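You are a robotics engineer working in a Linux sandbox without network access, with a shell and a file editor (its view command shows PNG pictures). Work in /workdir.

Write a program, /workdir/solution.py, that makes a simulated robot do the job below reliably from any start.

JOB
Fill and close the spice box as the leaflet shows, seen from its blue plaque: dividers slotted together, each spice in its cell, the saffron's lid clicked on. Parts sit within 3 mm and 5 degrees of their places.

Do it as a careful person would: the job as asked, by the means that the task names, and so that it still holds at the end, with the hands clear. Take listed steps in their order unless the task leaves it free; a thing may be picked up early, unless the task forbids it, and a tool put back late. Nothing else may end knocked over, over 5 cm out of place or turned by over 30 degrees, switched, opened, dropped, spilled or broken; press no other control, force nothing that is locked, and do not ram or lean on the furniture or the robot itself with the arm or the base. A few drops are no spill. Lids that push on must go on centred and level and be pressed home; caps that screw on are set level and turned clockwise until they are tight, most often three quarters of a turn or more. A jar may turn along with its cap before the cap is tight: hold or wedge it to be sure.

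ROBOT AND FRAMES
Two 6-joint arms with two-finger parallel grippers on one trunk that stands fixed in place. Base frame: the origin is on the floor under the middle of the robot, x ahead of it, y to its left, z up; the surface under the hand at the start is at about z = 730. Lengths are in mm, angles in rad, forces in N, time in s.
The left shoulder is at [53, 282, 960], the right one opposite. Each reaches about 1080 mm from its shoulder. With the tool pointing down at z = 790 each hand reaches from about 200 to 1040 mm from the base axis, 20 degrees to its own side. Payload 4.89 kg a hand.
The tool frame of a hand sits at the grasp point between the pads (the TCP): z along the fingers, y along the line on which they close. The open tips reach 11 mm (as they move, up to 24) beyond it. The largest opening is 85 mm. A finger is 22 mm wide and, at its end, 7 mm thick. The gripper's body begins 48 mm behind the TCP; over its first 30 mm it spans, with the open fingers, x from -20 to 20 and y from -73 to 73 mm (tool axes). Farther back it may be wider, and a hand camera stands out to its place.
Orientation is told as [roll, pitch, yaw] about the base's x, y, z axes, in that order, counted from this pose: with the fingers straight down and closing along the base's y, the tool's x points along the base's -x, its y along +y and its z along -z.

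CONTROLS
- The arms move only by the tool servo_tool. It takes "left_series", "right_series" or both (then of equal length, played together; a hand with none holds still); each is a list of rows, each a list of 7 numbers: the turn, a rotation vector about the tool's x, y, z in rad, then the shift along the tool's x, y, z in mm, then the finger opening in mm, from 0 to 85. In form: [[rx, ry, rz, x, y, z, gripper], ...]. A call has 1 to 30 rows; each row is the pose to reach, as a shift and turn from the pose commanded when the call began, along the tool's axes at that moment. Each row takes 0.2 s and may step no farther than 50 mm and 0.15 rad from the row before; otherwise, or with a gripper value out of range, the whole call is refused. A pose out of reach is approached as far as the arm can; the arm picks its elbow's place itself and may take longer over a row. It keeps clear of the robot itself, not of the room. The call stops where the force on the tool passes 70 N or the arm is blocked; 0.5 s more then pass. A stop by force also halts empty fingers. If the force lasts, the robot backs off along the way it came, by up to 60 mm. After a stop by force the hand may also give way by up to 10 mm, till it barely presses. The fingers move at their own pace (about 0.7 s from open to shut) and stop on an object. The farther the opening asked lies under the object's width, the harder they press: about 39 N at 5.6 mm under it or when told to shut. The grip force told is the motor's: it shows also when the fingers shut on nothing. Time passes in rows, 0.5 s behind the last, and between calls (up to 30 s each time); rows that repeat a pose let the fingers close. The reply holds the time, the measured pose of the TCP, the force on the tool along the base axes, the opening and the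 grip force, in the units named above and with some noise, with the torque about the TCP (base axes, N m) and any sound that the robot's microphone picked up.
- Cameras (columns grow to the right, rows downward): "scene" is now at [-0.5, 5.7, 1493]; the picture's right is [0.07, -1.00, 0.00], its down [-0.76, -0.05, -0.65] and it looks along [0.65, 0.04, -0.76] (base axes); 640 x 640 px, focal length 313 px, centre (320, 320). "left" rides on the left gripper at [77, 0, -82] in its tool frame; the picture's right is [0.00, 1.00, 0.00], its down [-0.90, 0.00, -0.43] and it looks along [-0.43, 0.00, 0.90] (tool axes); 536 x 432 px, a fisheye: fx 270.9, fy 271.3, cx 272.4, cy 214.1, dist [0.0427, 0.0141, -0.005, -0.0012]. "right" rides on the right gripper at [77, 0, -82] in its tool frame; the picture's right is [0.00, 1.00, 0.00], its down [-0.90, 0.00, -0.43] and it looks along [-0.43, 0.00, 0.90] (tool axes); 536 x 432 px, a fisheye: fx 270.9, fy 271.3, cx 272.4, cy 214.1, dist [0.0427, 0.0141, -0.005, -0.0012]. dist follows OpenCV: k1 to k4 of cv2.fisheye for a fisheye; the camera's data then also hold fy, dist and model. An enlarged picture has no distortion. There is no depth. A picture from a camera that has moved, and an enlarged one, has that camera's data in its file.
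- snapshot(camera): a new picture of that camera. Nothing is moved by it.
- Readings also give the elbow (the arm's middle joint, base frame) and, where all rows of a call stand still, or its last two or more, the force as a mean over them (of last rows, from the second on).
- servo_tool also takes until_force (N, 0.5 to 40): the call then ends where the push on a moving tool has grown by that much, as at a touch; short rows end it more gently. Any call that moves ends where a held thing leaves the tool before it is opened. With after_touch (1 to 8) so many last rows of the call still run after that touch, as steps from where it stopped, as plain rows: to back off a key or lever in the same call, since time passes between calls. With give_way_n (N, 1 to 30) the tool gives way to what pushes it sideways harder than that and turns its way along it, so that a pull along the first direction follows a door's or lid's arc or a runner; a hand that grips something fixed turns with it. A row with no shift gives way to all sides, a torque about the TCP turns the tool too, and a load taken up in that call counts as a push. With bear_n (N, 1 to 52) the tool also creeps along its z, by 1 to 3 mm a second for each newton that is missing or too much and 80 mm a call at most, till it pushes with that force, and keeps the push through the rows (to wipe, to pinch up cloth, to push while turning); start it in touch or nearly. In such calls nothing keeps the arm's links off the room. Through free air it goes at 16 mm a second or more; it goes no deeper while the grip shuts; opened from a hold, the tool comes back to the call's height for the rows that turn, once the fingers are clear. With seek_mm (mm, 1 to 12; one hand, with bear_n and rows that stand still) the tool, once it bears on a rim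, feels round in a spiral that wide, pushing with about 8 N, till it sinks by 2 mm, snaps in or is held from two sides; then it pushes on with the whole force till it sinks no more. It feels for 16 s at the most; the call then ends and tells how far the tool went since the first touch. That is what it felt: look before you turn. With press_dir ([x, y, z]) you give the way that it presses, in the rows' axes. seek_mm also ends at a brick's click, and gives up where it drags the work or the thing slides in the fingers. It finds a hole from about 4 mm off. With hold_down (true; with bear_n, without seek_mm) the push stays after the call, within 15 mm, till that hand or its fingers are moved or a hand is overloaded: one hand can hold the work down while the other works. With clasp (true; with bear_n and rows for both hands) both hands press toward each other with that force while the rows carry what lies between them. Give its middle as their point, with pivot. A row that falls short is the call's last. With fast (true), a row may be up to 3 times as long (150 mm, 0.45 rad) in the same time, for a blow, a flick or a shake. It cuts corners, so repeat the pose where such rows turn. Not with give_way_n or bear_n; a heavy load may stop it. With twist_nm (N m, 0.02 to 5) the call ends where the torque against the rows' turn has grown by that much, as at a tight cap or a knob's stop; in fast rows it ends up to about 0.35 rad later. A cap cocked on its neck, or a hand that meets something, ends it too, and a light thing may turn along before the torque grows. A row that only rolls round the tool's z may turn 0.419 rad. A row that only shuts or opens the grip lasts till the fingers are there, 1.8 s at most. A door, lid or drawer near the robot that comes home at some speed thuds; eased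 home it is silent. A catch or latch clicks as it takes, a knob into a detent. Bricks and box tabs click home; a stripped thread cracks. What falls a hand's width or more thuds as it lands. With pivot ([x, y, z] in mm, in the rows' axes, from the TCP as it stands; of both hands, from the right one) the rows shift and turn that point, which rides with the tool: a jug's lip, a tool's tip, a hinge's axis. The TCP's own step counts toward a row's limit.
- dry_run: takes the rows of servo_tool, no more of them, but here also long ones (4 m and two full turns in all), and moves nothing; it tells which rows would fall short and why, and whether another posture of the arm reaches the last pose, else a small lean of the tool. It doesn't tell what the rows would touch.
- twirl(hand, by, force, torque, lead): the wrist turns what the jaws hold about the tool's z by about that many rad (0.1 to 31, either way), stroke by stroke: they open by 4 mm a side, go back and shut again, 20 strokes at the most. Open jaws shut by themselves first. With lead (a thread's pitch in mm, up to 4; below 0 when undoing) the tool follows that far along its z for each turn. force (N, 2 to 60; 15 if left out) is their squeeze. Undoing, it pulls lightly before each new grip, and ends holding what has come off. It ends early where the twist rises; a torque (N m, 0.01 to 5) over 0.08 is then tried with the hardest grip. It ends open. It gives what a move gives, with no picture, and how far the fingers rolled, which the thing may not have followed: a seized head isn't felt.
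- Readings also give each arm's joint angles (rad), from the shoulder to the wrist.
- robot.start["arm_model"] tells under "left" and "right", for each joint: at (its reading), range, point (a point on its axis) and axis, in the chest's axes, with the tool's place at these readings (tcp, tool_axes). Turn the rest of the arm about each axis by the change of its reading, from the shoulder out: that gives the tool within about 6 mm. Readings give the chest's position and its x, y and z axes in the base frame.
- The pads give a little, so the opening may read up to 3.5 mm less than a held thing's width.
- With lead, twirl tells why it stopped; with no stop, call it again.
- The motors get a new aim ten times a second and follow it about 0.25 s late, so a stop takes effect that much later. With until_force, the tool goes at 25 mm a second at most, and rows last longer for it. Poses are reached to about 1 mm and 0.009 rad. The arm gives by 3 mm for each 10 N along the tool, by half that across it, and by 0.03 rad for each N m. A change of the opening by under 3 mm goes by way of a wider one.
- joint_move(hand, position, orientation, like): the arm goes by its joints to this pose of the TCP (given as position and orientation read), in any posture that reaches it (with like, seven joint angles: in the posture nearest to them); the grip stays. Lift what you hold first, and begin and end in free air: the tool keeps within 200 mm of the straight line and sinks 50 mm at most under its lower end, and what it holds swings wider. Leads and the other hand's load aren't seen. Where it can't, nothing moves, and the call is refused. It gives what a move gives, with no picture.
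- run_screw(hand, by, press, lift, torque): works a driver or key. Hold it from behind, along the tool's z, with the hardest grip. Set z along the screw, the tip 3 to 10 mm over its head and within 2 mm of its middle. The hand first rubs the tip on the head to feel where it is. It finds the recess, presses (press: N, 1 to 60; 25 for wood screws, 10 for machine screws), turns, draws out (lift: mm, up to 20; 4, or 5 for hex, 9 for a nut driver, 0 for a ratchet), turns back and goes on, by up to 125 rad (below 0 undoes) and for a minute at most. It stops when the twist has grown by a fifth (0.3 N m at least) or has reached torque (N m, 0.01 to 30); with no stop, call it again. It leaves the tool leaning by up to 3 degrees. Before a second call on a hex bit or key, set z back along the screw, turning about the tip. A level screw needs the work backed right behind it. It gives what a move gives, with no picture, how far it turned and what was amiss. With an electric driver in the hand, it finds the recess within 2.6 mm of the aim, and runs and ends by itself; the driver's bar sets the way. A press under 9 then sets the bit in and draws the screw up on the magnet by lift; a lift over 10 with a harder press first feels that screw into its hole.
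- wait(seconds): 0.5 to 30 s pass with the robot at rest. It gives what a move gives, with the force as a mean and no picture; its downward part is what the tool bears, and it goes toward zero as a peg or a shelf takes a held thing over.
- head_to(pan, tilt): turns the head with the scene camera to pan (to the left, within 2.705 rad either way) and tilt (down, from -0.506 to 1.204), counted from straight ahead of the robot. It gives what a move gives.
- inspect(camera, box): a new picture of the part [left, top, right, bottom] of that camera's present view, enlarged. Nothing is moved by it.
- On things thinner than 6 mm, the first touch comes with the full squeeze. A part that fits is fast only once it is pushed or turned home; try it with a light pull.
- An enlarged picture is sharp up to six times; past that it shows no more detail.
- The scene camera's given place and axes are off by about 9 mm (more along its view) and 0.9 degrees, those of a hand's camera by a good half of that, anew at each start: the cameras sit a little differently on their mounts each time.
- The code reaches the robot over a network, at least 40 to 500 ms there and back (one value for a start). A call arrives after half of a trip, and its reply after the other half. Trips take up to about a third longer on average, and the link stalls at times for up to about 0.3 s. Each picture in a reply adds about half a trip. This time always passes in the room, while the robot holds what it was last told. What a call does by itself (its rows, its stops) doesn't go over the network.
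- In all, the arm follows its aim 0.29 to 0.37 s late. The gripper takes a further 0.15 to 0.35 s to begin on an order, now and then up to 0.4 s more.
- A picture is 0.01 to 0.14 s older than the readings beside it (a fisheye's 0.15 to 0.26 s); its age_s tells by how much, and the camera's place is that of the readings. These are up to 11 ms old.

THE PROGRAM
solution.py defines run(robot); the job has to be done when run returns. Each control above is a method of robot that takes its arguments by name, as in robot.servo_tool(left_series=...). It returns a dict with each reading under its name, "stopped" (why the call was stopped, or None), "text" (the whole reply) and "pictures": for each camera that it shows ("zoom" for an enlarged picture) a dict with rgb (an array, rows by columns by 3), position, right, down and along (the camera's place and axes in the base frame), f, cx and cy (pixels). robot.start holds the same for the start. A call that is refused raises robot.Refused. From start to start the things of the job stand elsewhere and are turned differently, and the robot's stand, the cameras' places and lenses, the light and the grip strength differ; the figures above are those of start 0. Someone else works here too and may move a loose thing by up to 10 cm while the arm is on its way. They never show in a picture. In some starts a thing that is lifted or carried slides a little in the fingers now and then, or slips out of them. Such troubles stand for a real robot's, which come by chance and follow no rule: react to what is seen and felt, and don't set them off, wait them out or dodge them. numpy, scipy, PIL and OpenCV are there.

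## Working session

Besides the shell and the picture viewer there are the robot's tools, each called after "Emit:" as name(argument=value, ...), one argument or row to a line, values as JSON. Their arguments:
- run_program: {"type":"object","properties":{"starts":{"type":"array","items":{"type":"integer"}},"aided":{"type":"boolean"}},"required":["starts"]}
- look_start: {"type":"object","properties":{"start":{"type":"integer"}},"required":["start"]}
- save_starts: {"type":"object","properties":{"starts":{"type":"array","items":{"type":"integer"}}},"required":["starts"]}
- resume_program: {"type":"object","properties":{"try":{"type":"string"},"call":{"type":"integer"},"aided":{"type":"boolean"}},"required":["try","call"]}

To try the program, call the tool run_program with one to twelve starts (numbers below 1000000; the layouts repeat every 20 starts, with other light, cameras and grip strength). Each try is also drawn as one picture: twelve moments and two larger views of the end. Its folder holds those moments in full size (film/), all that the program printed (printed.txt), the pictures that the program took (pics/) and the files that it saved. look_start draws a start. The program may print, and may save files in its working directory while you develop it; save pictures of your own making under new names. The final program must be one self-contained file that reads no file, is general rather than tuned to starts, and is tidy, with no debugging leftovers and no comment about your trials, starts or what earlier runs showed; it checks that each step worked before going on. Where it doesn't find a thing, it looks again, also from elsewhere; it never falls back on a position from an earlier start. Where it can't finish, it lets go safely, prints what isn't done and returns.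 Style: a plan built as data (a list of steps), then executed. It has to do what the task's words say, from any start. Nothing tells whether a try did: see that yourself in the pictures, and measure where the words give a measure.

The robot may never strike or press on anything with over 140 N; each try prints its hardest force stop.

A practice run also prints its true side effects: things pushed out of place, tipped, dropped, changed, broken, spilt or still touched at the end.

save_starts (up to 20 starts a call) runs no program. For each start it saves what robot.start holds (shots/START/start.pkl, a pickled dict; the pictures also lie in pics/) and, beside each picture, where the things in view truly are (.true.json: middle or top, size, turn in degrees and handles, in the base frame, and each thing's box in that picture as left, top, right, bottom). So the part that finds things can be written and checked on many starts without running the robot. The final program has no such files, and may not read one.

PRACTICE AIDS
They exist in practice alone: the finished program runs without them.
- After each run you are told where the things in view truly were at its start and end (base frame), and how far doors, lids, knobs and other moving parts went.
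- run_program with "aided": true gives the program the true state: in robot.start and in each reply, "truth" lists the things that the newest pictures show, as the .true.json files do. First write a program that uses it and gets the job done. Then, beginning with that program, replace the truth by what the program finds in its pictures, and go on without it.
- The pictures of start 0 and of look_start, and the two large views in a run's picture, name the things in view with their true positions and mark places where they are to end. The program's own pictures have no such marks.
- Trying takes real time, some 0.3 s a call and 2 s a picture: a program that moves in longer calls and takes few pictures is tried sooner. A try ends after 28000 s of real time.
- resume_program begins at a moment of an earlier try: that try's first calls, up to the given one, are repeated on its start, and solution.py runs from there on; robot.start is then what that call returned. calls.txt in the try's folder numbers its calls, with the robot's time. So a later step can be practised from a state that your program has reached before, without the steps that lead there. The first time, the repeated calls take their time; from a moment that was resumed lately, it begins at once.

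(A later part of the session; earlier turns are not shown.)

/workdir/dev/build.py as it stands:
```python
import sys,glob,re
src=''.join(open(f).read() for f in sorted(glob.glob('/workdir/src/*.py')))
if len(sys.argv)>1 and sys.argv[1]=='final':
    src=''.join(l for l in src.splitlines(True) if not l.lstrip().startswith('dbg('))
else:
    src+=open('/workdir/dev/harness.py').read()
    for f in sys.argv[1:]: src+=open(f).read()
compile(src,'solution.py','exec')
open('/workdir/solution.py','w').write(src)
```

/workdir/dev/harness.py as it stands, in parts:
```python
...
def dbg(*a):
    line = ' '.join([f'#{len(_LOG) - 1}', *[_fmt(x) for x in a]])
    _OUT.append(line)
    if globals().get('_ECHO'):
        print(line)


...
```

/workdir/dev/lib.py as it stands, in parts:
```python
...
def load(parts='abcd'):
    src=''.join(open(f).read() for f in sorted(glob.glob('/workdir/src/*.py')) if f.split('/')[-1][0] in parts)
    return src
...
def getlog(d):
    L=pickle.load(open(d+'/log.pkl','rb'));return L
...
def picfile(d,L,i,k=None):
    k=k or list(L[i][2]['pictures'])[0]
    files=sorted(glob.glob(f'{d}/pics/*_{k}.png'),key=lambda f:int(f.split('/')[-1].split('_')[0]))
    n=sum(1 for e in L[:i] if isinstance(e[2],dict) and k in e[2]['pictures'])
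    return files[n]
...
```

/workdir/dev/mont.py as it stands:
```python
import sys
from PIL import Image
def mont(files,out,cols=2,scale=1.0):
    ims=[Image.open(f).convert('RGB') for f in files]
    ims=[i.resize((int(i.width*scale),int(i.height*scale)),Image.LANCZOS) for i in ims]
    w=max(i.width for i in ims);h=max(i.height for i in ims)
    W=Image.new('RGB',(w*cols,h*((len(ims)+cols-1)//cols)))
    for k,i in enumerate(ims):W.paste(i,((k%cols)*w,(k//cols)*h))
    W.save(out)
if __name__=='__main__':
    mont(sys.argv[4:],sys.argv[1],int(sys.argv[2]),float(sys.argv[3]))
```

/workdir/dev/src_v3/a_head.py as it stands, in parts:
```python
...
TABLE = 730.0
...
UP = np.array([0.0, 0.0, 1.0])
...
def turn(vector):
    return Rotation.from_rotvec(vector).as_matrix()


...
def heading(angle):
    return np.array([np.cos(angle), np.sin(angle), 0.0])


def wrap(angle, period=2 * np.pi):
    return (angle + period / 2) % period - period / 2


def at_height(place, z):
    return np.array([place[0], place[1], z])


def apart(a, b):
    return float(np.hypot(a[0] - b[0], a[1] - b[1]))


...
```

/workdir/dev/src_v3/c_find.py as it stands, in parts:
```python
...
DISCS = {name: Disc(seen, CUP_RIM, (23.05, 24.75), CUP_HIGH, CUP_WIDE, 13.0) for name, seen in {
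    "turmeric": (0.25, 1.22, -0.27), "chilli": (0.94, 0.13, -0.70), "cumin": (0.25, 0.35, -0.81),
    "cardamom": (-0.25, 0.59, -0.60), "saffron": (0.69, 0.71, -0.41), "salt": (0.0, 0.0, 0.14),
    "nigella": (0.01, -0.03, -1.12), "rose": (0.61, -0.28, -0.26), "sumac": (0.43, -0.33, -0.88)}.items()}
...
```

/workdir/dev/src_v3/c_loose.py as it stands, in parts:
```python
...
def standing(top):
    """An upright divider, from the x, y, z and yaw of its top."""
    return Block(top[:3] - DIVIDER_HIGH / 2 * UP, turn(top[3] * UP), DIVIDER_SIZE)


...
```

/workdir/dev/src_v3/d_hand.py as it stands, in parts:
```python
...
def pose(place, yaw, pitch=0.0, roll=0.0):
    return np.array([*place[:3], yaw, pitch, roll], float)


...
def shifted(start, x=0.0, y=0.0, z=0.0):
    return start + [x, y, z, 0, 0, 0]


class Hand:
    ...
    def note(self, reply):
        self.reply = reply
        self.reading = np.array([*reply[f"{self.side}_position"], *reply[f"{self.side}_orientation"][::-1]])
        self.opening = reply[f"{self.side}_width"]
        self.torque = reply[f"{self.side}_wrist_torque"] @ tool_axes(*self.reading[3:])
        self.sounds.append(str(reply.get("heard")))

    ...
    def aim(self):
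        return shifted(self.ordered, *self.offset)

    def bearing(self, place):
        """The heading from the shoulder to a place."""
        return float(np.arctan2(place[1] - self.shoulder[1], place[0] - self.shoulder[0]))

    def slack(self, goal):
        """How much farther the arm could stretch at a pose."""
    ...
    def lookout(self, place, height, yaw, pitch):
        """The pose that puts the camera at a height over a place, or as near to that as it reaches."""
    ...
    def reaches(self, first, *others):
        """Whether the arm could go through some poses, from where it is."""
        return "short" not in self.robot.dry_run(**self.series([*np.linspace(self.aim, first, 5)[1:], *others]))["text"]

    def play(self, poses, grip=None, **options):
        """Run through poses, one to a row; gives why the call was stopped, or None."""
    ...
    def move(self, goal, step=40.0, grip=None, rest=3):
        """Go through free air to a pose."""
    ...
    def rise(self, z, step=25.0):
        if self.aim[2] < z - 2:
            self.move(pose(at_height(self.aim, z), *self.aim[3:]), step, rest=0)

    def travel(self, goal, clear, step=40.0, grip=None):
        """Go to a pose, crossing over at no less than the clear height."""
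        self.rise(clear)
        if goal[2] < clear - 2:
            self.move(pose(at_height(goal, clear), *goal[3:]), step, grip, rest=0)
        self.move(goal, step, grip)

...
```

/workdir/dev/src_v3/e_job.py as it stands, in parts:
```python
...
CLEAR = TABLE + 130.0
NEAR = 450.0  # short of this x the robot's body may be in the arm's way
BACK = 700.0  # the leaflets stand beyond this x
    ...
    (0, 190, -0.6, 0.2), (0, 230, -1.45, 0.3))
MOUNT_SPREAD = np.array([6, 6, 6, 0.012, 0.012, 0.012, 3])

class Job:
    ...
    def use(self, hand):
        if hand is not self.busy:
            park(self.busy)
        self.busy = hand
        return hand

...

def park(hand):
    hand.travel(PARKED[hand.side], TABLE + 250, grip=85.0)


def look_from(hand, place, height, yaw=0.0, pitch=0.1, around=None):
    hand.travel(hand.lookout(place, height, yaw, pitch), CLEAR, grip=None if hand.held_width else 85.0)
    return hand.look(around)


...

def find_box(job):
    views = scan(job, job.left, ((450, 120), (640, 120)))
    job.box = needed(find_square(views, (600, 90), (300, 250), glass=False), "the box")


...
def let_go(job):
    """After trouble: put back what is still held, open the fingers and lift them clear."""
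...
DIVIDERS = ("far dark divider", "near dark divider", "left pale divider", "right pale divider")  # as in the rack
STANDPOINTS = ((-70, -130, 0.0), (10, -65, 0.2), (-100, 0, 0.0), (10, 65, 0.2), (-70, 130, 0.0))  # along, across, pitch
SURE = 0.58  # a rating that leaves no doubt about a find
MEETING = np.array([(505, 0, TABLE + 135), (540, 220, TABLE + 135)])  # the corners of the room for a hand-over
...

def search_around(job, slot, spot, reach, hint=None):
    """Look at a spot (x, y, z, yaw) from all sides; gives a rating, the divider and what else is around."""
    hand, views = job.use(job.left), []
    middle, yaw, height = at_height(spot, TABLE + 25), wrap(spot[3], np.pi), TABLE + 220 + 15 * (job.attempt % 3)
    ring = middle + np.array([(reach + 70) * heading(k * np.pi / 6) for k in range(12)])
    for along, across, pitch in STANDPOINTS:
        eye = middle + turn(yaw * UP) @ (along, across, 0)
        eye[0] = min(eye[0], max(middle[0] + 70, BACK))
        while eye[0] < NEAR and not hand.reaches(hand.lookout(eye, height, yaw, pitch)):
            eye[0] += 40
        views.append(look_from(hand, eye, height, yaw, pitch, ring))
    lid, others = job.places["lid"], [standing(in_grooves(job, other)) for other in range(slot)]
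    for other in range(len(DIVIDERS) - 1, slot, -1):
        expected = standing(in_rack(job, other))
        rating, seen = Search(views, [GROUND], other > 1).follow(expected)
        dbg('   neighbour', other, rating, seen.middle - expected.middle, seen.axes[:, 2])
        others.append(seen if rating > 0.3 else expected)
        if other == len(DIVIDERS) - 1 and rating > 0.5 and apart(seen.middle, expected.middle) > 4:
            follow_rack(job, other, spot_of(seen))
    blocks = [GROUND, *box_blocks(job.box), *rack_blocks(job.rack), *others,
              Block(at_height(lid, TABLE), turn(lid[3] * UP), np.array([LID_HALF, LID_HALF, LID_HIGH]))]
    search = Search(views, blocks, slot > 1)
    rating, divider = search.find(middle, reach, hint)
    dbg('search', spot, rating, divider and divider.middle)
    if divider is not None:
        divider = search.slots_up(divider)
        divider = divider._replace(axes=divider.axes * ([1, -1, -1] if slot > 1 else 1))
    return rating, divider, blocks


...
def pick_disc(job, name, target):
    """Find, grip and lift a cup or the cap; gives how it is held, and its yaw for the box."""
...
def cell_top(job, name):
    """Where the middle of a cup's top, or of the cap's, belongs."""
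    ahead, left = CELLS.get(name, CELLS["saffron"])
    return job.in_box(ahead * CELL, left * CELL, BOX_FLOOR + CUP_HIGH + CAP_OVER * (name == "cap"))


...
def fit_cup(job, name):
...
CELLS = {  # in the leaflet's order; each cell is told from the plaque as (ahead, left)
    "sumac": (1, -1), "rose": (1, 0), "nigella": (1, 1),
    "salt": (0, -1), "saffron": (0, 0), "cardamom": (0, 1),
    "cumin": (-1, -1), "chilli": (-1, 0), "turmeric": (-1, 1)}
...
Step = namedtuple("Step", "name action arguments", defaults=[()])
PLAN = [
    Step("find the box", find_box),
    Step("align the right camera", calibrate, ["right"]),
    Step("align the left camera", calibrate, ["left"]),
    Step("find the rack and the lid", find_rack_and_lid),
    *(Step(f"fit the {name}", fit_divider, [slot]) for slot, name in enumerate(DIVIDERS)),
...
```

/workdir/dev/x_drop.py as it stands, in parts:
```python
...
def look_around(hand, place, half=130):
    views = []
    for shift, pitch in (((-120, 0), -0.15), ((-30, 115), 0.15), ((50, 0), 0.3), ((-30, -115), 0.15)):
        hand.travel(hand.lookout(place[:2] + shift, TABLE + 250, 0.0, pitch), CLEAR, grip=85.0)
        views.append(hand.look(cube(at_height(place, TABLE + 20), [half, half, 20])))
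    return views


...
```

```bash
cd /workdir && python3 - <<'EOF'
import sys;sys.path.insert(0,'dev')
from lib import *
from mont import mont
fs=[]
for s in (60,64,66):
    d=f'runs/025_start{s}'
    L=getlog(d)
    idx=[i for i,e in enumerate(L) if e[0]=='snapshot' and L[i-1][0]=='snapshot']
    fs+=[picfile(d,L,i) for i in (idx[-3],idx[-2])]
mont(fs,'tmp/m.png',2,1.5)
EOF
```

```text
(no output)
```

View /workdir/tmp/m.png

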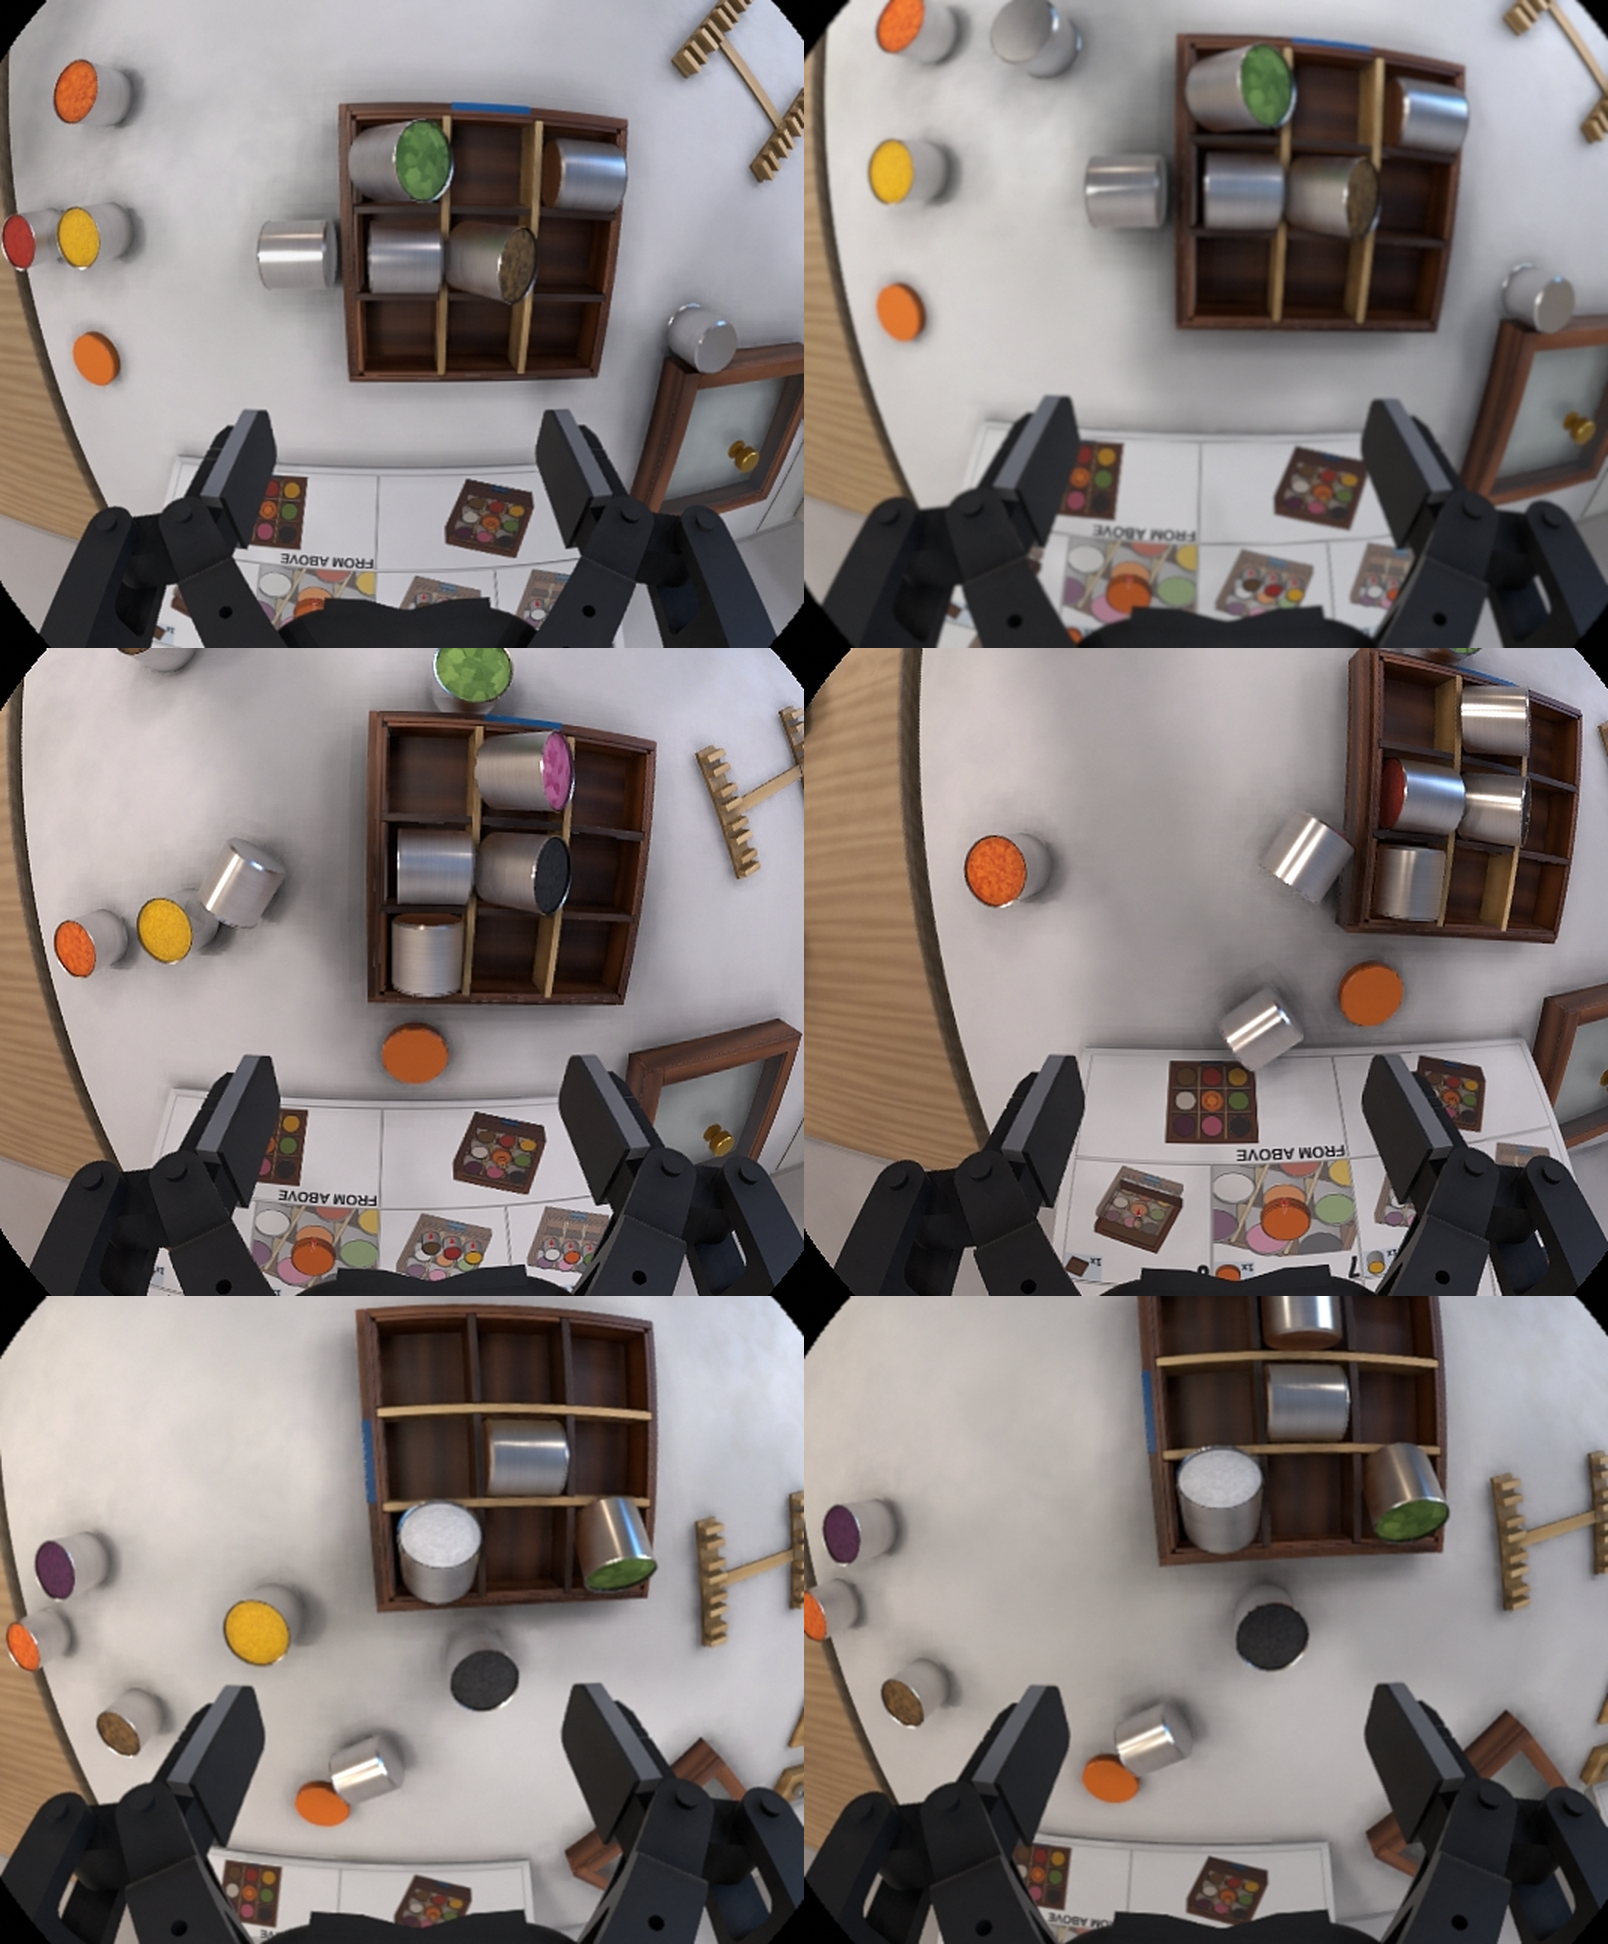

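```bash
cd /workdir && python3 - <<'EOF'
import re
p='src/e_job.py';s=open(p).read()
old=s[s.index('def search_around('):s.index('    lid, others = job.places["lid"], [standing(in_grooves')]
new='''def search_around(job, slot, spot, reach, hint=None):
    """Seek a divider near a spot (x, y, z, yaw); gives a rating, the divider and what else is around."""
    middle = at_height(spot, TABLE + 25)
    views = look_around(job, job.left, middle, wrap(spot[3], np.pi), reach + 70)
'''
s=s.replace(old,new)
s=s.replace('''def find_box(job):''','''def look_around(job, hand, middle, yaw, radius):
    """Enlarged pictures from several sides of all that lies within a radius."""
    job.use(hand)
    views, height = [], TABLE + 220 + 15 * (job.attempt % 3)
    ring = middle + np.array([radius * heading(k * np.pi / 6) for k in range(12)])
    for along, across, pitch in STANDPOINTS:
        eye = middle + turn(yaw * UP) @ (along, across, 0)
        eye[0] = min(eye[0], max(middle[0] + 70, BACK))
        while eye[0] < NEAR and not hand.reaches(hand.lookout(eye, height, yaw, pitch)):
            eye[0] += 40
        views.append(look_from(hand, eye, height, yaw, pitch, ring))
    return views


def find_box(job):''',1)
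line='STANDPOINTS = ((-70, -130, 0.0), (10, -65, 0.2), (-100, 0, 0.0), (10, 65, 0.2), (-70, 130, 0.0))  # along, across, pitch\n'
s=s.replace(line,'')
s=s.replace('MOUNT_SPREAD =','''STANDPOINTS = (  # around a spot: the camera's shift along and across the tool's heading, and the tool's pitch
    (-70, -130, 0.0), (10, -65, 0.2), (-100, 0, 0.0), (10, 65, 0.2), (-70, 130, 0.0))
MOUNT_SPREAD =''',1)
s=s.replace('''def park(hand):
    hand.travel(''','''def park(hand):
    lacking = 15 - hand.slack(pose(at_height(hand.aim, TABLE + 250), *hand.aim[3:]))
    if lacking > 0:
        hand.rise(CLEAR)
        hand.move(shifted(hand.aim, *-(1.5 * lacking + 10) * heading(hand.bearing(hand.aim))), rest=0)
    hand.travel(''',1)
open(p,'w').write(s)
EOF
python3 - <<'EOF'
import pickle
st=pickle.load(open('/workdir/shots/0/start.pkl','rb'))
print({k:v for k,v in st['arm_model']['left'].items() if k in('at','range')})
EOF
cat > dev/x_cupdata.py <<'EOF'


# ---- experiment: lose each cup once on its way, and take the views for a search
def drop_on_way(job, hand, goal, share):
    hand.rise(goal[2])
    start = hand.aim
    near, far = sorted((hand.aim, goal), key=lambda end: end[0])
    stops = [start] + [pose((near[0], far[1], hand.aim[2]), *far[3:])] * int(far[0] > max(BACK, near[0] + 30)) + [goal]
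    path = []
    for a, b in zip(stops, stops[1:]):
        path += list(np.linspace(a, b, int(max(apart(a, b) / 25, np.abs(a[3:] - b[3:]).sum() / 0.13)) + 2)[1:])
    others = [p for n, p in job.places.items() if n in DISCS and n != job.taken[0]]
    risky = [i for i, p in enumerate(path) if apart(p, job.box) < 135 or any(15 < apart(p, o) < 48 for o in others)]
    k = max(risky[int(share * len(risky))], 1)
    if k > 12:
        hand.play(path[:k - 8])
        path, k = path[k - 8:], 8
    path = (path + [path[-1]] * 8)[:k + 4]
    series = hand.series(path)
    for i, row in enumerate(series[hand.side + '_series']):
        row[6] = 0.0 if i < k - 2 else 64.0
    hand.held_width = 0.0
    hand.note(hand.robot.servo_tool(**series))
    hand.ordered, hand.grip = hand.reading.copy(), 64.0
    dbg('DROP', job.taken[0], k, len(path))


def true_cup(hand, name):
    r = hand.robot.snapshot(camera=hand.side)
    key = 'saffron cup lid' if name == 'cap' else 'rose petal cup' if name == 'rose' else name + ' cup'
    return [(t['centre'], t['tilt'], t['yaw']) for t in r.get('truth', []) if t['name'] == key]


_DONE = set()


def drop_cup(job, name):
    if name in _DONE:
        if job.attempt < 3:
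            (fit_cup(job, name) if name != 'cap' else None)
        return
    held, yaw = pick_disc(job, name, cell_top(job, name))
    hand = job.busy
    rng = np.random.default_rng(int(abs(job.box[0] * 1000) + sum(map(ord, name))) % 100000)
    drop_on_way(job, hand, pose(at_height(job.box, CLEAR - 20 * (name == 'cap')), wrap(job.box[2] + yaw), hand.aim[4]), rng.random() ** 1.5)
    let_go(job)
    spot = at_height(job.places[name], TABLE + 25)
    hand = job.left if spot[1] > 0 else job.right
    look_around(job, hand, spot, 0.0, 170)
    n = len(_LOG)
    truth = true_cup(hand, name)
    _pickle.dump((name, n, hand.side, spot, job.box, job.rack, job.places, truth), open(f'case_{name}.pkl', 'wb'))
    print(name, spot[:2].round(), truth)
    _DONE.add(name)
    if truth and truth[0][1] < 3 and name != 'cap':
        fit_cup(job, name)
    else:
        job.places.pop(name)


def plain(job, name):
    if job.attempt < 2:
        fit_cup(job, name)


def _plan(job):
    pass


PLAN[:] = PLAN[:9] + [Step('drop ' + n, drop_cup, [n]) if k > 2 or k == 0 else Step('put ' + n, plain, [n]) for k, n in enumerate([*CELLS, 'cap'])]
ATTEMPTS = 4
EOF
python3 dev/build.py dev/x_cupdata.py
```

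```text
{'at': [0.05201, 0.28746, 0.0, 1.65632, 1.94377, 1.57062, 0.05201], 'range': [[-2.96706, 2.96706], [-1.65806, 1.95477], [0.0, 0.0], [0.03491, 2.86234], [-1.15192, 4.76475], [-2.96706, 2.96706], [-3.05433, 3.05433]]}
```

Emit:
run_program(
  starts=[60,61,63,64,65,67,68,71],
  aided=true,
)

```text
start 60: the program ran to its end; ended at 1478 s after 735 calls; force stops 0; side effects: none; picture: runs/027_start60/film.png
truly, at the start (base frame, mm): spice box middle [619.0, 70.0, 748.0], turned -90.0 degrees; dark divider middle [423.0, 343.0, 750.0], turned -129.0 degrees; dark divider middle [447.0, 324.0, 750.0], turned -129.0 degrees; pale divider middle [470.0, 306.0, 750.0], turned -129.0 degrees; pale divider middle [494.0, 287.0, 750.0], turned -129.0 degrees; turmeric cup middle [597.0, -240.0, 753.0], turned 123.0 degrees; chilli cup middle [594.0, -316.0, 753.0], turned 83.0 degrees; cumin cup middle [446.0, -164.0, 753.0], turned 38.0 degrees; cardamom cup middle [544.0, -104.0, 753.0], turned -25.0 degrees; saffron cup middle [498.0, -242.0, 753.0], turned -6.0 degrees; salt cup middle [725.0, -103.0, 753.0], turned 179.0 degrees; nigella cup middle [445.0, 117.0, 753.0], turned 5.0 degrees; rose petal cup middle [766.0, 175.0, 753.0], turned -20.0 degrees; sumac cup middle [672.0, -174.0, 753.0], turned -5.0 degrees; spice box lid middle [810.0, 358.0, 761.0], turned -87.0 degrees; saffron cup lid middle [718.0, -289.0, 736.0], turned 111.0 degrees
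truly, at the end (base frame, mm): spice box middle [619.0, 68.0, 748.0], turned -90.0 degrees; dark divider middle [650.0, 69.0, 752.0], turned -90.0 degrees; dark divider middle [590.0, 68.0, 752.0], turned -90.0 degrees; pale divider middle [620.0, 98.0, 752.0], turned -180.0 degrees; pale divider middle [620.0, 39.0, 752.0], turned -180.0 degrees; turmeric cup middle [581.0, -75.0, 754.0], turned -30.0 degrees; chilli cup middle [560.0, 68.0, 760.0], turned 39.0 degrees; cumin cup middle [561.0, 7.0, 772.0], turned 2.0 degrees; cardamom cup middle [528.0, -98.0, 754.0], turned 6.0 degrees; saffron cup middle [619.0, 70.0, 760.0], turned -68.0 degrees; salt cup middle [623.0, -125.0, 753.0], turned -180.0 degrees; nigella cup middle [678.0, 129.0, 760.0], turned -40.0 degrees; rose petal cup middle [678.0, 69.0, 760.0], turned -71.0 degrees; sumac cup middle [622.0, 8.0, 760.0], turned -42.0 degrees; spice box lid middle [810.0, 358.0, 761.0], turned -87.0 degrees; saffron cup lid middle [619.0, -223.0, 736.0], turned 101.0 degrees
sumac [635.   1.] [([616.0, 10.0, 773.0], 34, -44.0)]
put rose: the rose is not where it should be
salt [665. -34.] [([620.0, -122.0, 753.0], 0, 179.0)]
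drop salt: it does not go in
drop salt: it does not go in
drop salt: it does not go in
saffron [ 542. -130.] [([514.0, -194.0, 753.0], 0, -23.0)]
cardamom [593.   8.] [([528.0, -98.0, 754.0], 90, 6.0)]
cumin [578.  13.] [([561.0, 7.0, 772.0], 49, 2.0)]
chilli [ 602. -193.] [([598.0, -254.0, 799.0], 0, 84.0)]
turmeric [615. -24.] [([581.0, -75.0, 754.0], 90, -30.0)]
cap [ 651. -159.] [([619.0, -223.0, 736.0], 0, 101.0)]
The box is filled and closed.

start 61: the program ran to its end; ended at 1185 s after 650 calls; force stops 0; side effects: none; picture: runs/027_start61/film.png
truly, at the start (base frame, mm): spice box middle [658.0, 77.0, 748.0], turned -86.0 degrees; dark divider middle [601.0, 347.0, 750.0], turned -110.0 degrees; dark divider middle [629.0, 337.0, 750.0], turned -110.0 degrees; pale divider middle [657.0, 327.0, 750.0], turned -110.0 degrees; pale divider middle [686.0, 316.0, 750.0], turned -110.0 degrees; turmeric cup middle [490.0, -159.0, 753.0], turned 152.0 degrees; chilli cup middle [813.0, -126.0, 753.0], turned 100.0 degrees; cumin cup middle [728.0, -263.0, 753.0], turned -58.0 degrees; cardamom cup middle [630.0, -217.0, 753.0], turned 111.0 degrees; saffron cup middle [626.0, -93.0, 753.0], turned 96.0 degrees; salt cup middle [478.0, -68.0, 753.0], turned 153.0 degrees; nigella cup middle [497.0, 122.0, 753.0], turned -89.0 degrees; rose petal cup middle [421.0, -246.0, 753.0], turned -179.0 degrees; sumac cup middle [716.0, -134.0, 753.0], turned -180.0 degrees; spice box lid middle [864.0, 354.0, 761.0], turned -10.0 degrees; saffron cup lid middle [825.0, 69.0, 736.0], turned -67.0 degrees
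truly, at the end (base frame, mm): spice box middle [658.0, 78.0, 748.0], turned -85.0 degrees; dark divider middle [688.0, 81.0, 752.0], turned 95.0 degrees; dark divider middle [630.0, 76.0, 752.0], turned 95.0 degrees; pale divider middle [657.0, 108.0, 752.0], turned -175.0 degrees; pale divider middle [662.0, 49.0, 752.0], turned -175.0 degrees; turmeric cup middle [593.0, 134.0, 760.0], turned 84.0 degrees; chilli cup middle [660.0, -90.0, 754.0], turned 9.0 degrees; cumin cup middle [715.0, -412.0, 754.0], turned -90.0 degrees; cardamom cup middle [583.0, -101.0, 754.0], turned -177.0 degrees; saffron cup middle [658.0, 79.0, 760.0], turned 116.0 degrees; salt cup middle [663.0, 20.0, 760.0], turned 106.0 degrees; nigella cup middle [712.0, 142.0, 760.0], turned -128.0 degrees; rose petal cup middle [718.0, 85.0, 760.0], turned 141.0 degrees; sumac cup middle [707.0, -45.0, 754.0], turned 87.0 degrees; spice box lid middle [864.0, 354.0, 761.0], turned -10.0 degrees; saffron cup lid middle [662.0, 70.0, 789.0], turned -68.0 degrees
sumac [681. -30.] [([701.0, -97.0, 754.0], 90, 91.0)]
salt [568.   3.] [([533.0, -44.0, 753.0], 0, 146.0)]
saffron [645.   7.] [([633.0, -57.0, 753.0], 0, 82.0)]
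cardamom [651.   7.] [([650.0, -97.0, 754.0], 90, 11.0)]
cumin [670. -39.] [([715.0, -412.0, 754.0], 90, -90.0)]
chilli [702.  23.] [([660.0, -90.0, 754.0], 90, 9.0)]
turmeric [619.  23.] [([594.0, -9.0, 790.0], 0, 124.0)]
cap [729.  77.] [([662.0, 70.0, 789.0], 0, -68.0)]
The box is filled and closed.

start 63: the program ran to its end; ended at 1679 s after 748 calls; force stops 0; side effects: none; picture: runs/027_start63/film.png
truly, at the start (base frame, mm): spice box middle [574.0, -27.0, 748.0], turned -92.0 degrees; dark divider middle [442.0, 244.0, 750.0], turned -111.0 degrees; dark divider middle [470.0, 234.0, 750.0], turned -111.0 degrees; pale divider middle [498.0, 223.0, 750.0], turned -111.0 degrees; pale divider middle [526.0, 212.0, 750.0], turned -111.0 degrees; turmeric cup middle [407.0, -352.0, 753.0], turned 80.0 degrees; chilli cup middle [409.0, -140.0, 753.0], turned -13.0 degrees; cumin cup middle [689.0, -279.0, 753.0], turned 0.0 degrees; cardamom cup middle [405.0, -44.0, 753.0], turned 132.0 degrees; saffron cup middle [507.0, -397.0, 753.0], turned -72.0 degrees; salt cup middle [590.0, -216.0, 753.0], turned 71.0 degrees; nigella cup middle [511.0, -309.0, 753.0], turned -97.0 degrees; rose petal cup middle [705.0, -170.0, 753.0], turned -177.0 degrees; sumac cup middle [322.0, -149.0, 753.0], turned 160.0 degrees; spice box lid middle [728.0, 217.0, 761.0], turned -170.0 degrees; saffron cup lid middle [725.0, 30.0, 736.0], turned 80.0 degrees
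truly, at the end (base frame, mm): spice box middle [574.0, -26.0, 748.0], turned -92.0 degrees; dark divider middle [605.0, -27.0, 752.0], turned -92.0 degrees; dark divider middle [545.0, -25.0, 752.0], turned -92.0 degrees; pale divider middle [576.0, 4.0, 752.0], turned 178.0 degrees; pale divider middle [574.0, -55.0, 752.0], turned 178.0 degrees; turmeric cup middle [516.0, 35.0, 760.0], turned 122.0 degrees; chilli cup middle [575.0, -25.0, 772.0], turned -66.0 degrees; cumin cup middle [624.0, -183.0, 753.0], turned 21.0 degrees; cardamom cup middle [511.0, -82.0, 761.0], turned 179.0 degrees; saffron cup middle [515.0, -25.0, 761.0], turned 91.0 degrees; salt cup middle [573.0, -86.0, 772.0], turned 119.0 degrees; nigella cup middle [635.0, 30.0, 760.0], turned -71.0 degrees; rose petal cup middle [632.0, -29.0, 760.0], turned -135.0 degrees; sumac cup middle [630.0, -88.0, 760.0], turned -150.0 degrees; spice box lid middle [728.0, 217.0, 761.0], turned -170.0 degrees; saffron cup lid middle [704.0, 29.0, 736.0], turned 80.0 degrees
sumac [ 364. -130.] [([316.0, -146.0, 753.0], 0, 166.0)]
salt [579. -94.] [([570.0, -85.0, 772.0], 42, 116.0)]
saffron [559. -95.] [([515.0, -25.0, 761.0], 90, 92.0)]
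cardamom [506. -35.] [([510.0, -82.0, 761.0], 90, 178.0)]
cumin [ 620. -131.] [([624.0, -184.0, 753.0], 0, 20.0)]
drop cumin: it does not go in
drop cumin: it does not go in
drop cumin: it does not go in
chilli [514. -68.] [([528.0, -69.0, 807.0], 14, 16.0)]
turmeric [ 517. -133.] [([473.0, -188.0, 753.0], 0, 96.0)]
cap [648.  29.] [([704.0, 29.0, 736.0], 0, 80.0)]
The box is filled and closed.

start 64: the program ran to its end; ended at 1684 s after 791 calls; force stops 0; side effects: none; picture: runs/027_start64/film.png
truly, at the start (base frame, mm): spice box middle [574.0, 117.0, 748.0], turned -91.0 degrees; dark divider middle [444.0, 338.0, 750.0], turned -59.0 degrees; dark divider middle [470.0, 354.0, 750.0], turned -59.0 degrees; pale divider middle [496.0, 369.0, 750.0], turned -59.0 degrees; pale divider middle [521.0, 384.0, 750.0], turned -59.0 degrees; turmeric cup middle [612.0, -132.0, 753.0], turned -12.0 degrees; chilli cup middle [524.0, -45.0, 753.0], turned -28.0 degrees; cumin cup middle [337.0, -174.0, 753.0], turned -179.0 degrees; cardamom cup middle [270.0, 44.0, 753.0], turned -76.0 degrees; saffron cup middle [724.0, -224.0, 753.0], turned 84.0 degrees; salt cup middle [640.0, -46.0, 753.0], turned -94.0 degrees; nigella cup middle [513.0, -152.0, 753.0], turned -109.0 degrees; rose petal cup middle [422.0, 76.0, 753.0], turned 60.0 degrees; sumac cup middle [529.0, -256.0, 753.0], turned -43.0 degrees; spice box lid middle [821.0, 360.0, 761.0], turned 98.0 degrees; saffron cup lid middle [728.0, 48.0, 736.0], turned 95.0 degrees
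truly, at the end (base frame, mm): spice box middle [572.0, 117.0, 748.0], turned -91.0 degrees; dark divider middle [602.0, 116.0, 752.0], turned 89.0 degrees; dark divider middle [543.0, 118.0, 752.0], turned 89.0 degrees; pale divider middle [573.0, 146.0, 752.0], turned -1.0 degrees; pale divider middle [572.0, 88.0, 752.0], turned -1.0 degrees; turmeric cup middle [514.0, 179.0, 760.0], turned 55.0 degrees; chilli cup middle [512.0, 119.0, 760.0], turned 2.0 degrees; cumin cup middle [509.0, 58.0, 761.0], turned -93.0 degrees; cardamom cup middle [573.0, 175.0, 760.0], turned -23.0 degrees; saffron cup middle [571.0, 116.0, 760.0], turned 123.0 degrees; salt cup middle [570.0, 58.0, 760.0], turned -87.0 degrees; nigella cup middle [632.0, 174.0, 760.0], turned -65.0 degrees; rose petal cup middle [631.0, 114.0, 760.0], turned 103.0 degrees; sumac cup middle [630.0, 55.0, 760.0], turned 7.0 degrees; spice box lid middle [821.0, 360.0, 761.0], turned 98.0 degrees; saffron cup lid middle [704.0, 73.0, 736.0], turned 103.0 degrees
sumac [ 535. -185.] [([528.0, -249.0, 753.0], 0, -37.0)]
salt [624. -10.] [([650.0, -42.0, 753.0], 0, -80.0)]
saffron [ 620. -127.] [([558.0, -220.0, 753.0], 0, 80.0)]
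cardamom [455.  87.] [([408.0, 77.0, 753.0], 0, -67.0)]
drop cumin: the part slipped out of the fingers
cumin [531.  61.] [([509.0, 58.0, 761.0], 90, -93.0)]
chilli [545.  25.] [([536.0, -20.0, 753.0], 0, -26.0)]
turmeric [591.   2.] [([572.0, -8.0, 753.0], 0, 9.0)]
cap [684.  48.] [([704.0, 73.0, 736.0], 0, 103.0)]
The box is filled and closed.

start 65: the program ran to its end; ended at 1473 s after 748 calls; force stops 0; side effects: none; picture: runs/027_start65/film.png
truly, at the start (base frame, mm): spice box middle [590.0, 115.0, 748.0], turned -94.0 degrees; dark divider middle [591.0, 365.0, 750.0], turned -75.0 degrees; dark divider middle [620.0, 373.0, 750.0], turned -75.0 degrees; pale divider middle [649.0, 380.0, 750.0], turned -75.0 degrees; pale divider middle [678.0, 388.0, 750.0], turned -75.0 degrees; turmeric cup middle [495.0, -160.0, 753.0], turned 11.0 degrees; chilli cup middle [764.0, -149.0, 753.0], turned -95.0 degrees; cumin cup middle [780.0, 54.0, 753.0], turned 134.0 degrees; cardamom cup middle [571.0, -146.0, 753.0], turned -180.0 degrees; saffron cup middle [974.0, -238.0, 753.0], turned 82.0 degrees; salt cup middle [516.0, -70.0, 753.0], turned 88.0 degrees; nigella cup middle [659.0, -251.0, 753.0], turned -129.0 degrees; rose petal cup middle [760.0, -60.0, 753.0], turned -82.0 degrees; sumac cup middle [836.0, -211.0, 753.0], turned 169.0 degrees; spice box lid middle [946.0, 397.0, 761.0], turned 160.0 degrees; saffron cup lid middle [754.0, 145.0, 736.0], turned -87.0 degrees
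truly, at the end (base frame, mm): spice box middle [589.0, 114.0, 748.0], turned -94.0 degrees; dark divider middle [619.0, 112.0, 752.0], turned 86.0 degrees; dark divider middle [560.0, 116.0, 752.0], turned 86.0 degrees; pale divider middle [591.0, 143.0, 752.0], turned -4.0 degrees; pale divider middle [587.0, 85.0, 752.0], turned -4.0 degrees; turmeric cup middle [534.0, 178.0, 760.0], turned 64.0 degrees; chilli cup middle [588.0, -73.0, 753.0], turned 79.0 degrees; cumin cup middle [526.0, 58.0, 760.0], turned 78.0 degrees; cardamom cup middle [592.0, 172.0, 760.0], turned -176.0 degrees; saffron cup middle [589.0, 113.0, 760.0], turned 153.0 degrees; salt cup middle [585.0, 56.0, 760.0], turned 131.0 degrees; nigella cup middle [652.0, 168.0, 760.0], turned -88.0 degrees; rose petal cup middle [648.0, 110.0, 760.0], turned -113.0 degrees; sumac cup middle [708.0, -156.0, 753.0], turned 125.0 degrees; spice box lid middle [946.0, 397.0, 761.0], turned 160.0 degrees; saffron cup lid middle [702.0, 137.0, 755.0], turned -100.0 degrees
sumac [ 656. -194.] [([708.0, -156.0, 753.0], 180, 125.0)]
salt [546.   6.] [([502.0, -61.0, 753.0], 0, 89.0)]
saffron [644.  69.] [([595.0, 60.0, 806.0], 0, 112.0)]
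cardamom [581.  23.] [([581.0, -33.0, 753.0], 0, -161.0)]
cumin [656.  95.] [([591.0, 82.0, 806.0], 0, 119.0)]
chilli [627.  58.] [([588.0, -73.0, 753.0], 180, 79.0)]
turmeric [558.  27.] [([540.0, -20.0, 753.0], 0, 33.0)]
cap [662. 145.] [([702.0, 137.0, 755.0], 54, -100.0)]
The box is filled and closed.

start 67: the program ran to its end; ended at 1487 s after 781 calls; force stops 0; side effects: none; picture: runs/027_start67/film.png
truly, at the start (base frame, mm): spice box middle [666.0, 37.0, 748.0], turned -89.0 degrees; dark divider middle [507.0, 251.0, 750.0], turned -83.0 degrees; dark divider middle [537.0, 254.0, 750.0], turned -83.0 degrees; pale divider middle [567.0, 258.0, 750.0], turned -83.0 degrees; pale divider middle [596.0, 261.0, 750.0], turned -83.0 degrees; turmeric cup middle [601.0, -250.0, 753.0], turned 38.0 degrees; chilli cup middle [579.0, -134.0, 753.0], turned 43.0 degrees; cumin cup middle [781.0, -368.0, 753.0], turned -85.0 degrees; cardamom cup middle [453.0, -336.0, 753.0], turned 71.0 degrees; saffron cup middle [801.0, -188.0, 753.0], turned 96.0 degrees; salt cup middle [488.0, 57.0, 753.0], turned -115.0 degrees; nigella cup middle [686.0, -342.0, 753.0], turned 25.0 degrees; rose petal cup middle [684.0, -118.0, 753.0], turned 134.0 degrees; sumac cup middle [705.0, -227.0, 753.0], turned 65.0 degrees; spice box lid middle [882.0, 284.0, 761.0], turned 159.0 degrees; saffron cup lid middle [826.0, 57.0, 736.0], turned 62.0 degrees
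truly, at the end (base frame, mm): spice box middle [666.0, 37.0, 748.0], turned -89.0 degrees; dark divider middle [696.0, 38.0, 752.0], turned -88.0 degrees; dark divider middle [636.0, 37.0, 752.0], turned -89.0 degrees; pale divider middle [666.0, 66.0, 752.0], turned 1.0 degrees; pale divider middle [667.0, 9.0, 752.0], turned 1.0 degrees; turmeric cup middle [606.0, 95.0, 760.0], turned -4.0 degrees; chilli cup middle [606.0, -133.0, 754.0], turned -1.0 degrees; cumin cup middle [608.0, -23.0, 760.0], turned -152.0 degrees; cardamom cup middle [665.0, 97.0, 760.0], turned 15.0 degrees; saffron cup middle [666.0, 38.0, 760.0], turned 63.0 degrees; salt cup middle [666.0, -20.0, 760.0], turned -166.0 degrees; nigella cup middle [723.0, 98.0, 760.0], turned -19.0 degrees; rose petal cup middle [726.0, 40.0, 760.0], turned 137.0 degrees; sumac cup middle [727.0, -20.0, 760.0], turned 19.0 degrees; spice box lid middle [882.0, 284.0, 761.0], turned 159.0 degrees; saffron cup lid middle [715.0, 56.0, 789.0], turned 60.0 degrees
sumac [679. -31.] [([671.0, -19.0, 760.0], 0, 38.0)]
drop sumac: the part slipped out of the fingers
salt [532.  51.] [([489.0, 57.0, 753.0], 0, -122.0)]
saffron [704. -21.] [([666.0, -31.0, 806.0], 0, 72.0)]
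cardamom [ 550. -170.] [([541.0, -229.0, 753.0], 0, 61.0)]
cumin [688. -55.] [([693.0, -101.0, 753.0], 0, -107.0)]
drop cumin: the cumin is not where it should be
chilli [638. -25.] [([606.0, -133.0, 754.0], 90, -1.0)]
turmeric [654. -33.] [([651.0, -6.0, 806.0], 0, -4.0)]
cap [733.  51.] [([715.0, 56.0, 789.0], 0, 60.0)]
The box is filled and closed.

start 68: the program ran to its end; ended at 1299 s after 681 calls; force stops 0; side effects: none; picture: runs/027_start68/film.png
truly, at the start (base frame, mm): spice box middle [719.0, 120.0, 748.0], turned -90.0 degrees; dark divider middle [494.0, 386.0, 750.0], turned -127.0 degrees; dark divider middle [518.0, 368.0, 750.0], turned -127.0 degrees; pale divider middle [542.0, 350.0, 750.0], turned -127.0 degrees; pale divider middle [566.0, 332.0, 750.0], turned -127.0 degrees; turmeric cup middle [768.0, -185.0, 753.0], turned 133.0 degrees; chilli cup middle [529.0, 88.0, 753.0], turned -80.0 degrees; cumin cup middle [429.0, -169.0, 753.0], turned -31.0 degrees; cardamom cup middle [861.0, 135.0, 753.0], turned 174.0 degrees; saffron cup middle [876.0, -243.0, 753.0], turned -116.0 degrees; salt cup middle [674.0, -179.0, 753.0], turned -121.0 degrees; nigella cup middle [456.0, -58.0, 753.0], turned 0.0 degrees; rose petal cup middle [601.0, -58.0, 753.0], turned 119.0 degrees; sumac cup middle [844.0, -79.0, 753.0], turned 131.0 degrees; spice box lid middle [870.0, 363.0, 761.0], turned -80.0 degrees; saffron cup lid middle [871.0, 30.0, 736.0], turned 93.0 degrees
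truly, at the end (base frame, mm): spice box middle [720.0, 119.0, 748.0], turned -89.0 degrees; dark divider middle [751.0, 119.0, 752.0], turned 91.0 degrees; dark divider middle [692.0, 118.0, 752.0], turned 91.0 degrees; pale divider middle [721.0, 148.0, 752.0], turned -179.0 degrees; pale divider middle [722.0, 89.0, 752.0], turned -179.0 degrees; turmeric cup middle [728.0, -21.0, 754.0], turned 180.0 degrees; chilli cup middle [725.0, 119.0, 761.0], turned -89.0 degrees; cumin cup middle [661.0, 118.0, 772.0], turned -82.0 degrees; cardamom cup middle [719.0, 177.0, 760.0], turned 137.0 degrees; saffron cup middle [729.0, -78.0, 754.0], turned -179.0 degrees; salt cup middle [722.0, 61.0, 760.0], turned 154.0 degrees; nigella cup middle [778.0, 179.0, 760.0], turned -44.0 degrees; rose petal cup middle [779.0, 121.0, 760.0], turned 79.0 degrees; sumac cup middle [781.0, 61.0, 760.0], turned 154.0 degrees; spice box lid middle [870.0, 363.0, 761.0], turned -80.0 degrees; saffron cup lid middle [728.0, 24.0, 775.0], turned 91.0 degrees
sumac [767.  34.] [([702.0, -15.0, 753.0], 0, 118.0)]
salt [673.  45.] [([690.0, -23.0, 753.0], 0, -158.0)]
drop salt: the salt is not where it should be
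saffron [748.  54.] [([722.0, -42.0, 754.0], 90, -175.0)]
cardamom [814. 136.] [([852.0, 137.0, 753.0], 0, 175.0)]
cumin [674.  66.] [([661.0, 118.0, 772.0], 46, -83.0)]
chilli [650. 109.] [([725.0, 119.0, 761.0], 90, -89.0)]
turmeric [732.  50.] [([731.0, -21.0, 754.0], 90, 179.0)]
cap [785.  73.] [([728.0, 24.0, 775.0], 50, 91.0)]
The box is filled and closed.

start 71: the program ran to its end; ended at 1749 s after 810 calls; force stops 0; side effects: none; picture: runs/027_start71/film.png
truly, at the start (base frame, mm): spice box middle [608.0, 84.0, 748.0], turned -102.0 degrees; dark divider middle [513.0, 338.0, 750.0], turned -109.0 degrees; dark divider middle [542.0, 329.0, 750.0], turned -109.0 degrees; pale divider middle [570.0, 319.0, 750.0], turned -109.0 degrees; pale divider middle [598.0, 310.0, 750.0], turned -109.0 degrees; turmeric cup middle [566.0, -253.0, 753.0], turned 49.0 degrees; chilli cup middle [476.0, -259.0, 753.0], turned 60.0 degrees; cumin cup middle [650.0, -168.0, 753.0], turned -14.0 degrees; cardamom cup middle [362.0, -211.0, 753.0], turned 45.0 degrees; saffron cup middle [681.0, -90.0, 753.0], turned 177.0 degrees; salt cup middle [501.0, -163.0, 753.0], turned 165.0 degrees; nigella cup middle [405.0, -112.0, 753.0], turned -8.0 degrees; rose petal cup middle [347.0, 83.0, 753.0], turned 121.0 degrees; sumac cup middle [427.0, 56.0, 753.0], turned 89.0 degrees; spice box lid middle [776.0, 350.0, 761.0], turned -98.0 degrees; saffron cup lid middle [576.0, -129.0, 736.0], turned -88.0 degrees
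truly, at the end (base frame, mm): spice box middle [607.0, 83.0, 748.0], turned -102.0 degrees; dark divider middle [637.0, 76.0, 752.0], turned -102.0 degrees; dark divider middle [579.0, 89.0, 752.0], turned -102.0 degrees; pale divider middle [615.0, 112.0, 752.0], turned 167.0 degrees; pale divider middle [601.0, 54.0, 752.0], turned 167.0 degrees; turmeric cup middle [573.0, -125.0, 765.0], turned -118.0 degrees; chilli cup middle [549.0, 95.0, 760.0], turned 123.0 degrees; cumin cup middle [537.0, 37.0, 760.0], turned -66.0 degrees; cardamom cup middle [620.0, 140.0, 760.0], turned 23.0 degrees; saffron cup middle [633.0, -122.0, 753.0], turned 168.0 degrees; salt cup middle [594.0, 28.0, 760.0], turned -134.0 degrees; nigella cup middle [678.0, 127.0, 760.0], turned 24.0 degrees; rose petal cup middle [666.0, 69.0, 760.0], turned 154.0 degrees; sumac cup middle [651.0, 12.0, 760.0], turned 129.0 degrees; spice box lid middle [776.0, 350.0, 761.0], turned -98.0 degrees; saffron cup lid middle [572.0, -143.0, 736.0], turned -86.0 degrees
sumac [524.  70.] [([458.0, 67.0, 753.0], 0, 96.0)]
salt [583.  18.] [([570.0, 4.0, 790.0], 0, -166.0)]
saffron [636.  19.] [([633.0, -121.0, 753.0], 180, 167.0)]
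cardamom [547.   8.] [([517.0, -25.0, 753.0], 0, 66.0)]
cumin [624.  -9.] [([632.0, -72.0, 753.0], 0, -24.0)]
chilli [565. -29.] [([526.0, -83.0, 753.0], 0, 68.0)]
turmeric [602.  13.] [([573.0, -125.0, 765.0], 180, -118.0)]
drop cap: the cap is not to be seen
drop cap: the cap is not to be seen
drop cap: the cap is not to be seen
drop cap: the cap is not to be seen
Not done: drop cap
```

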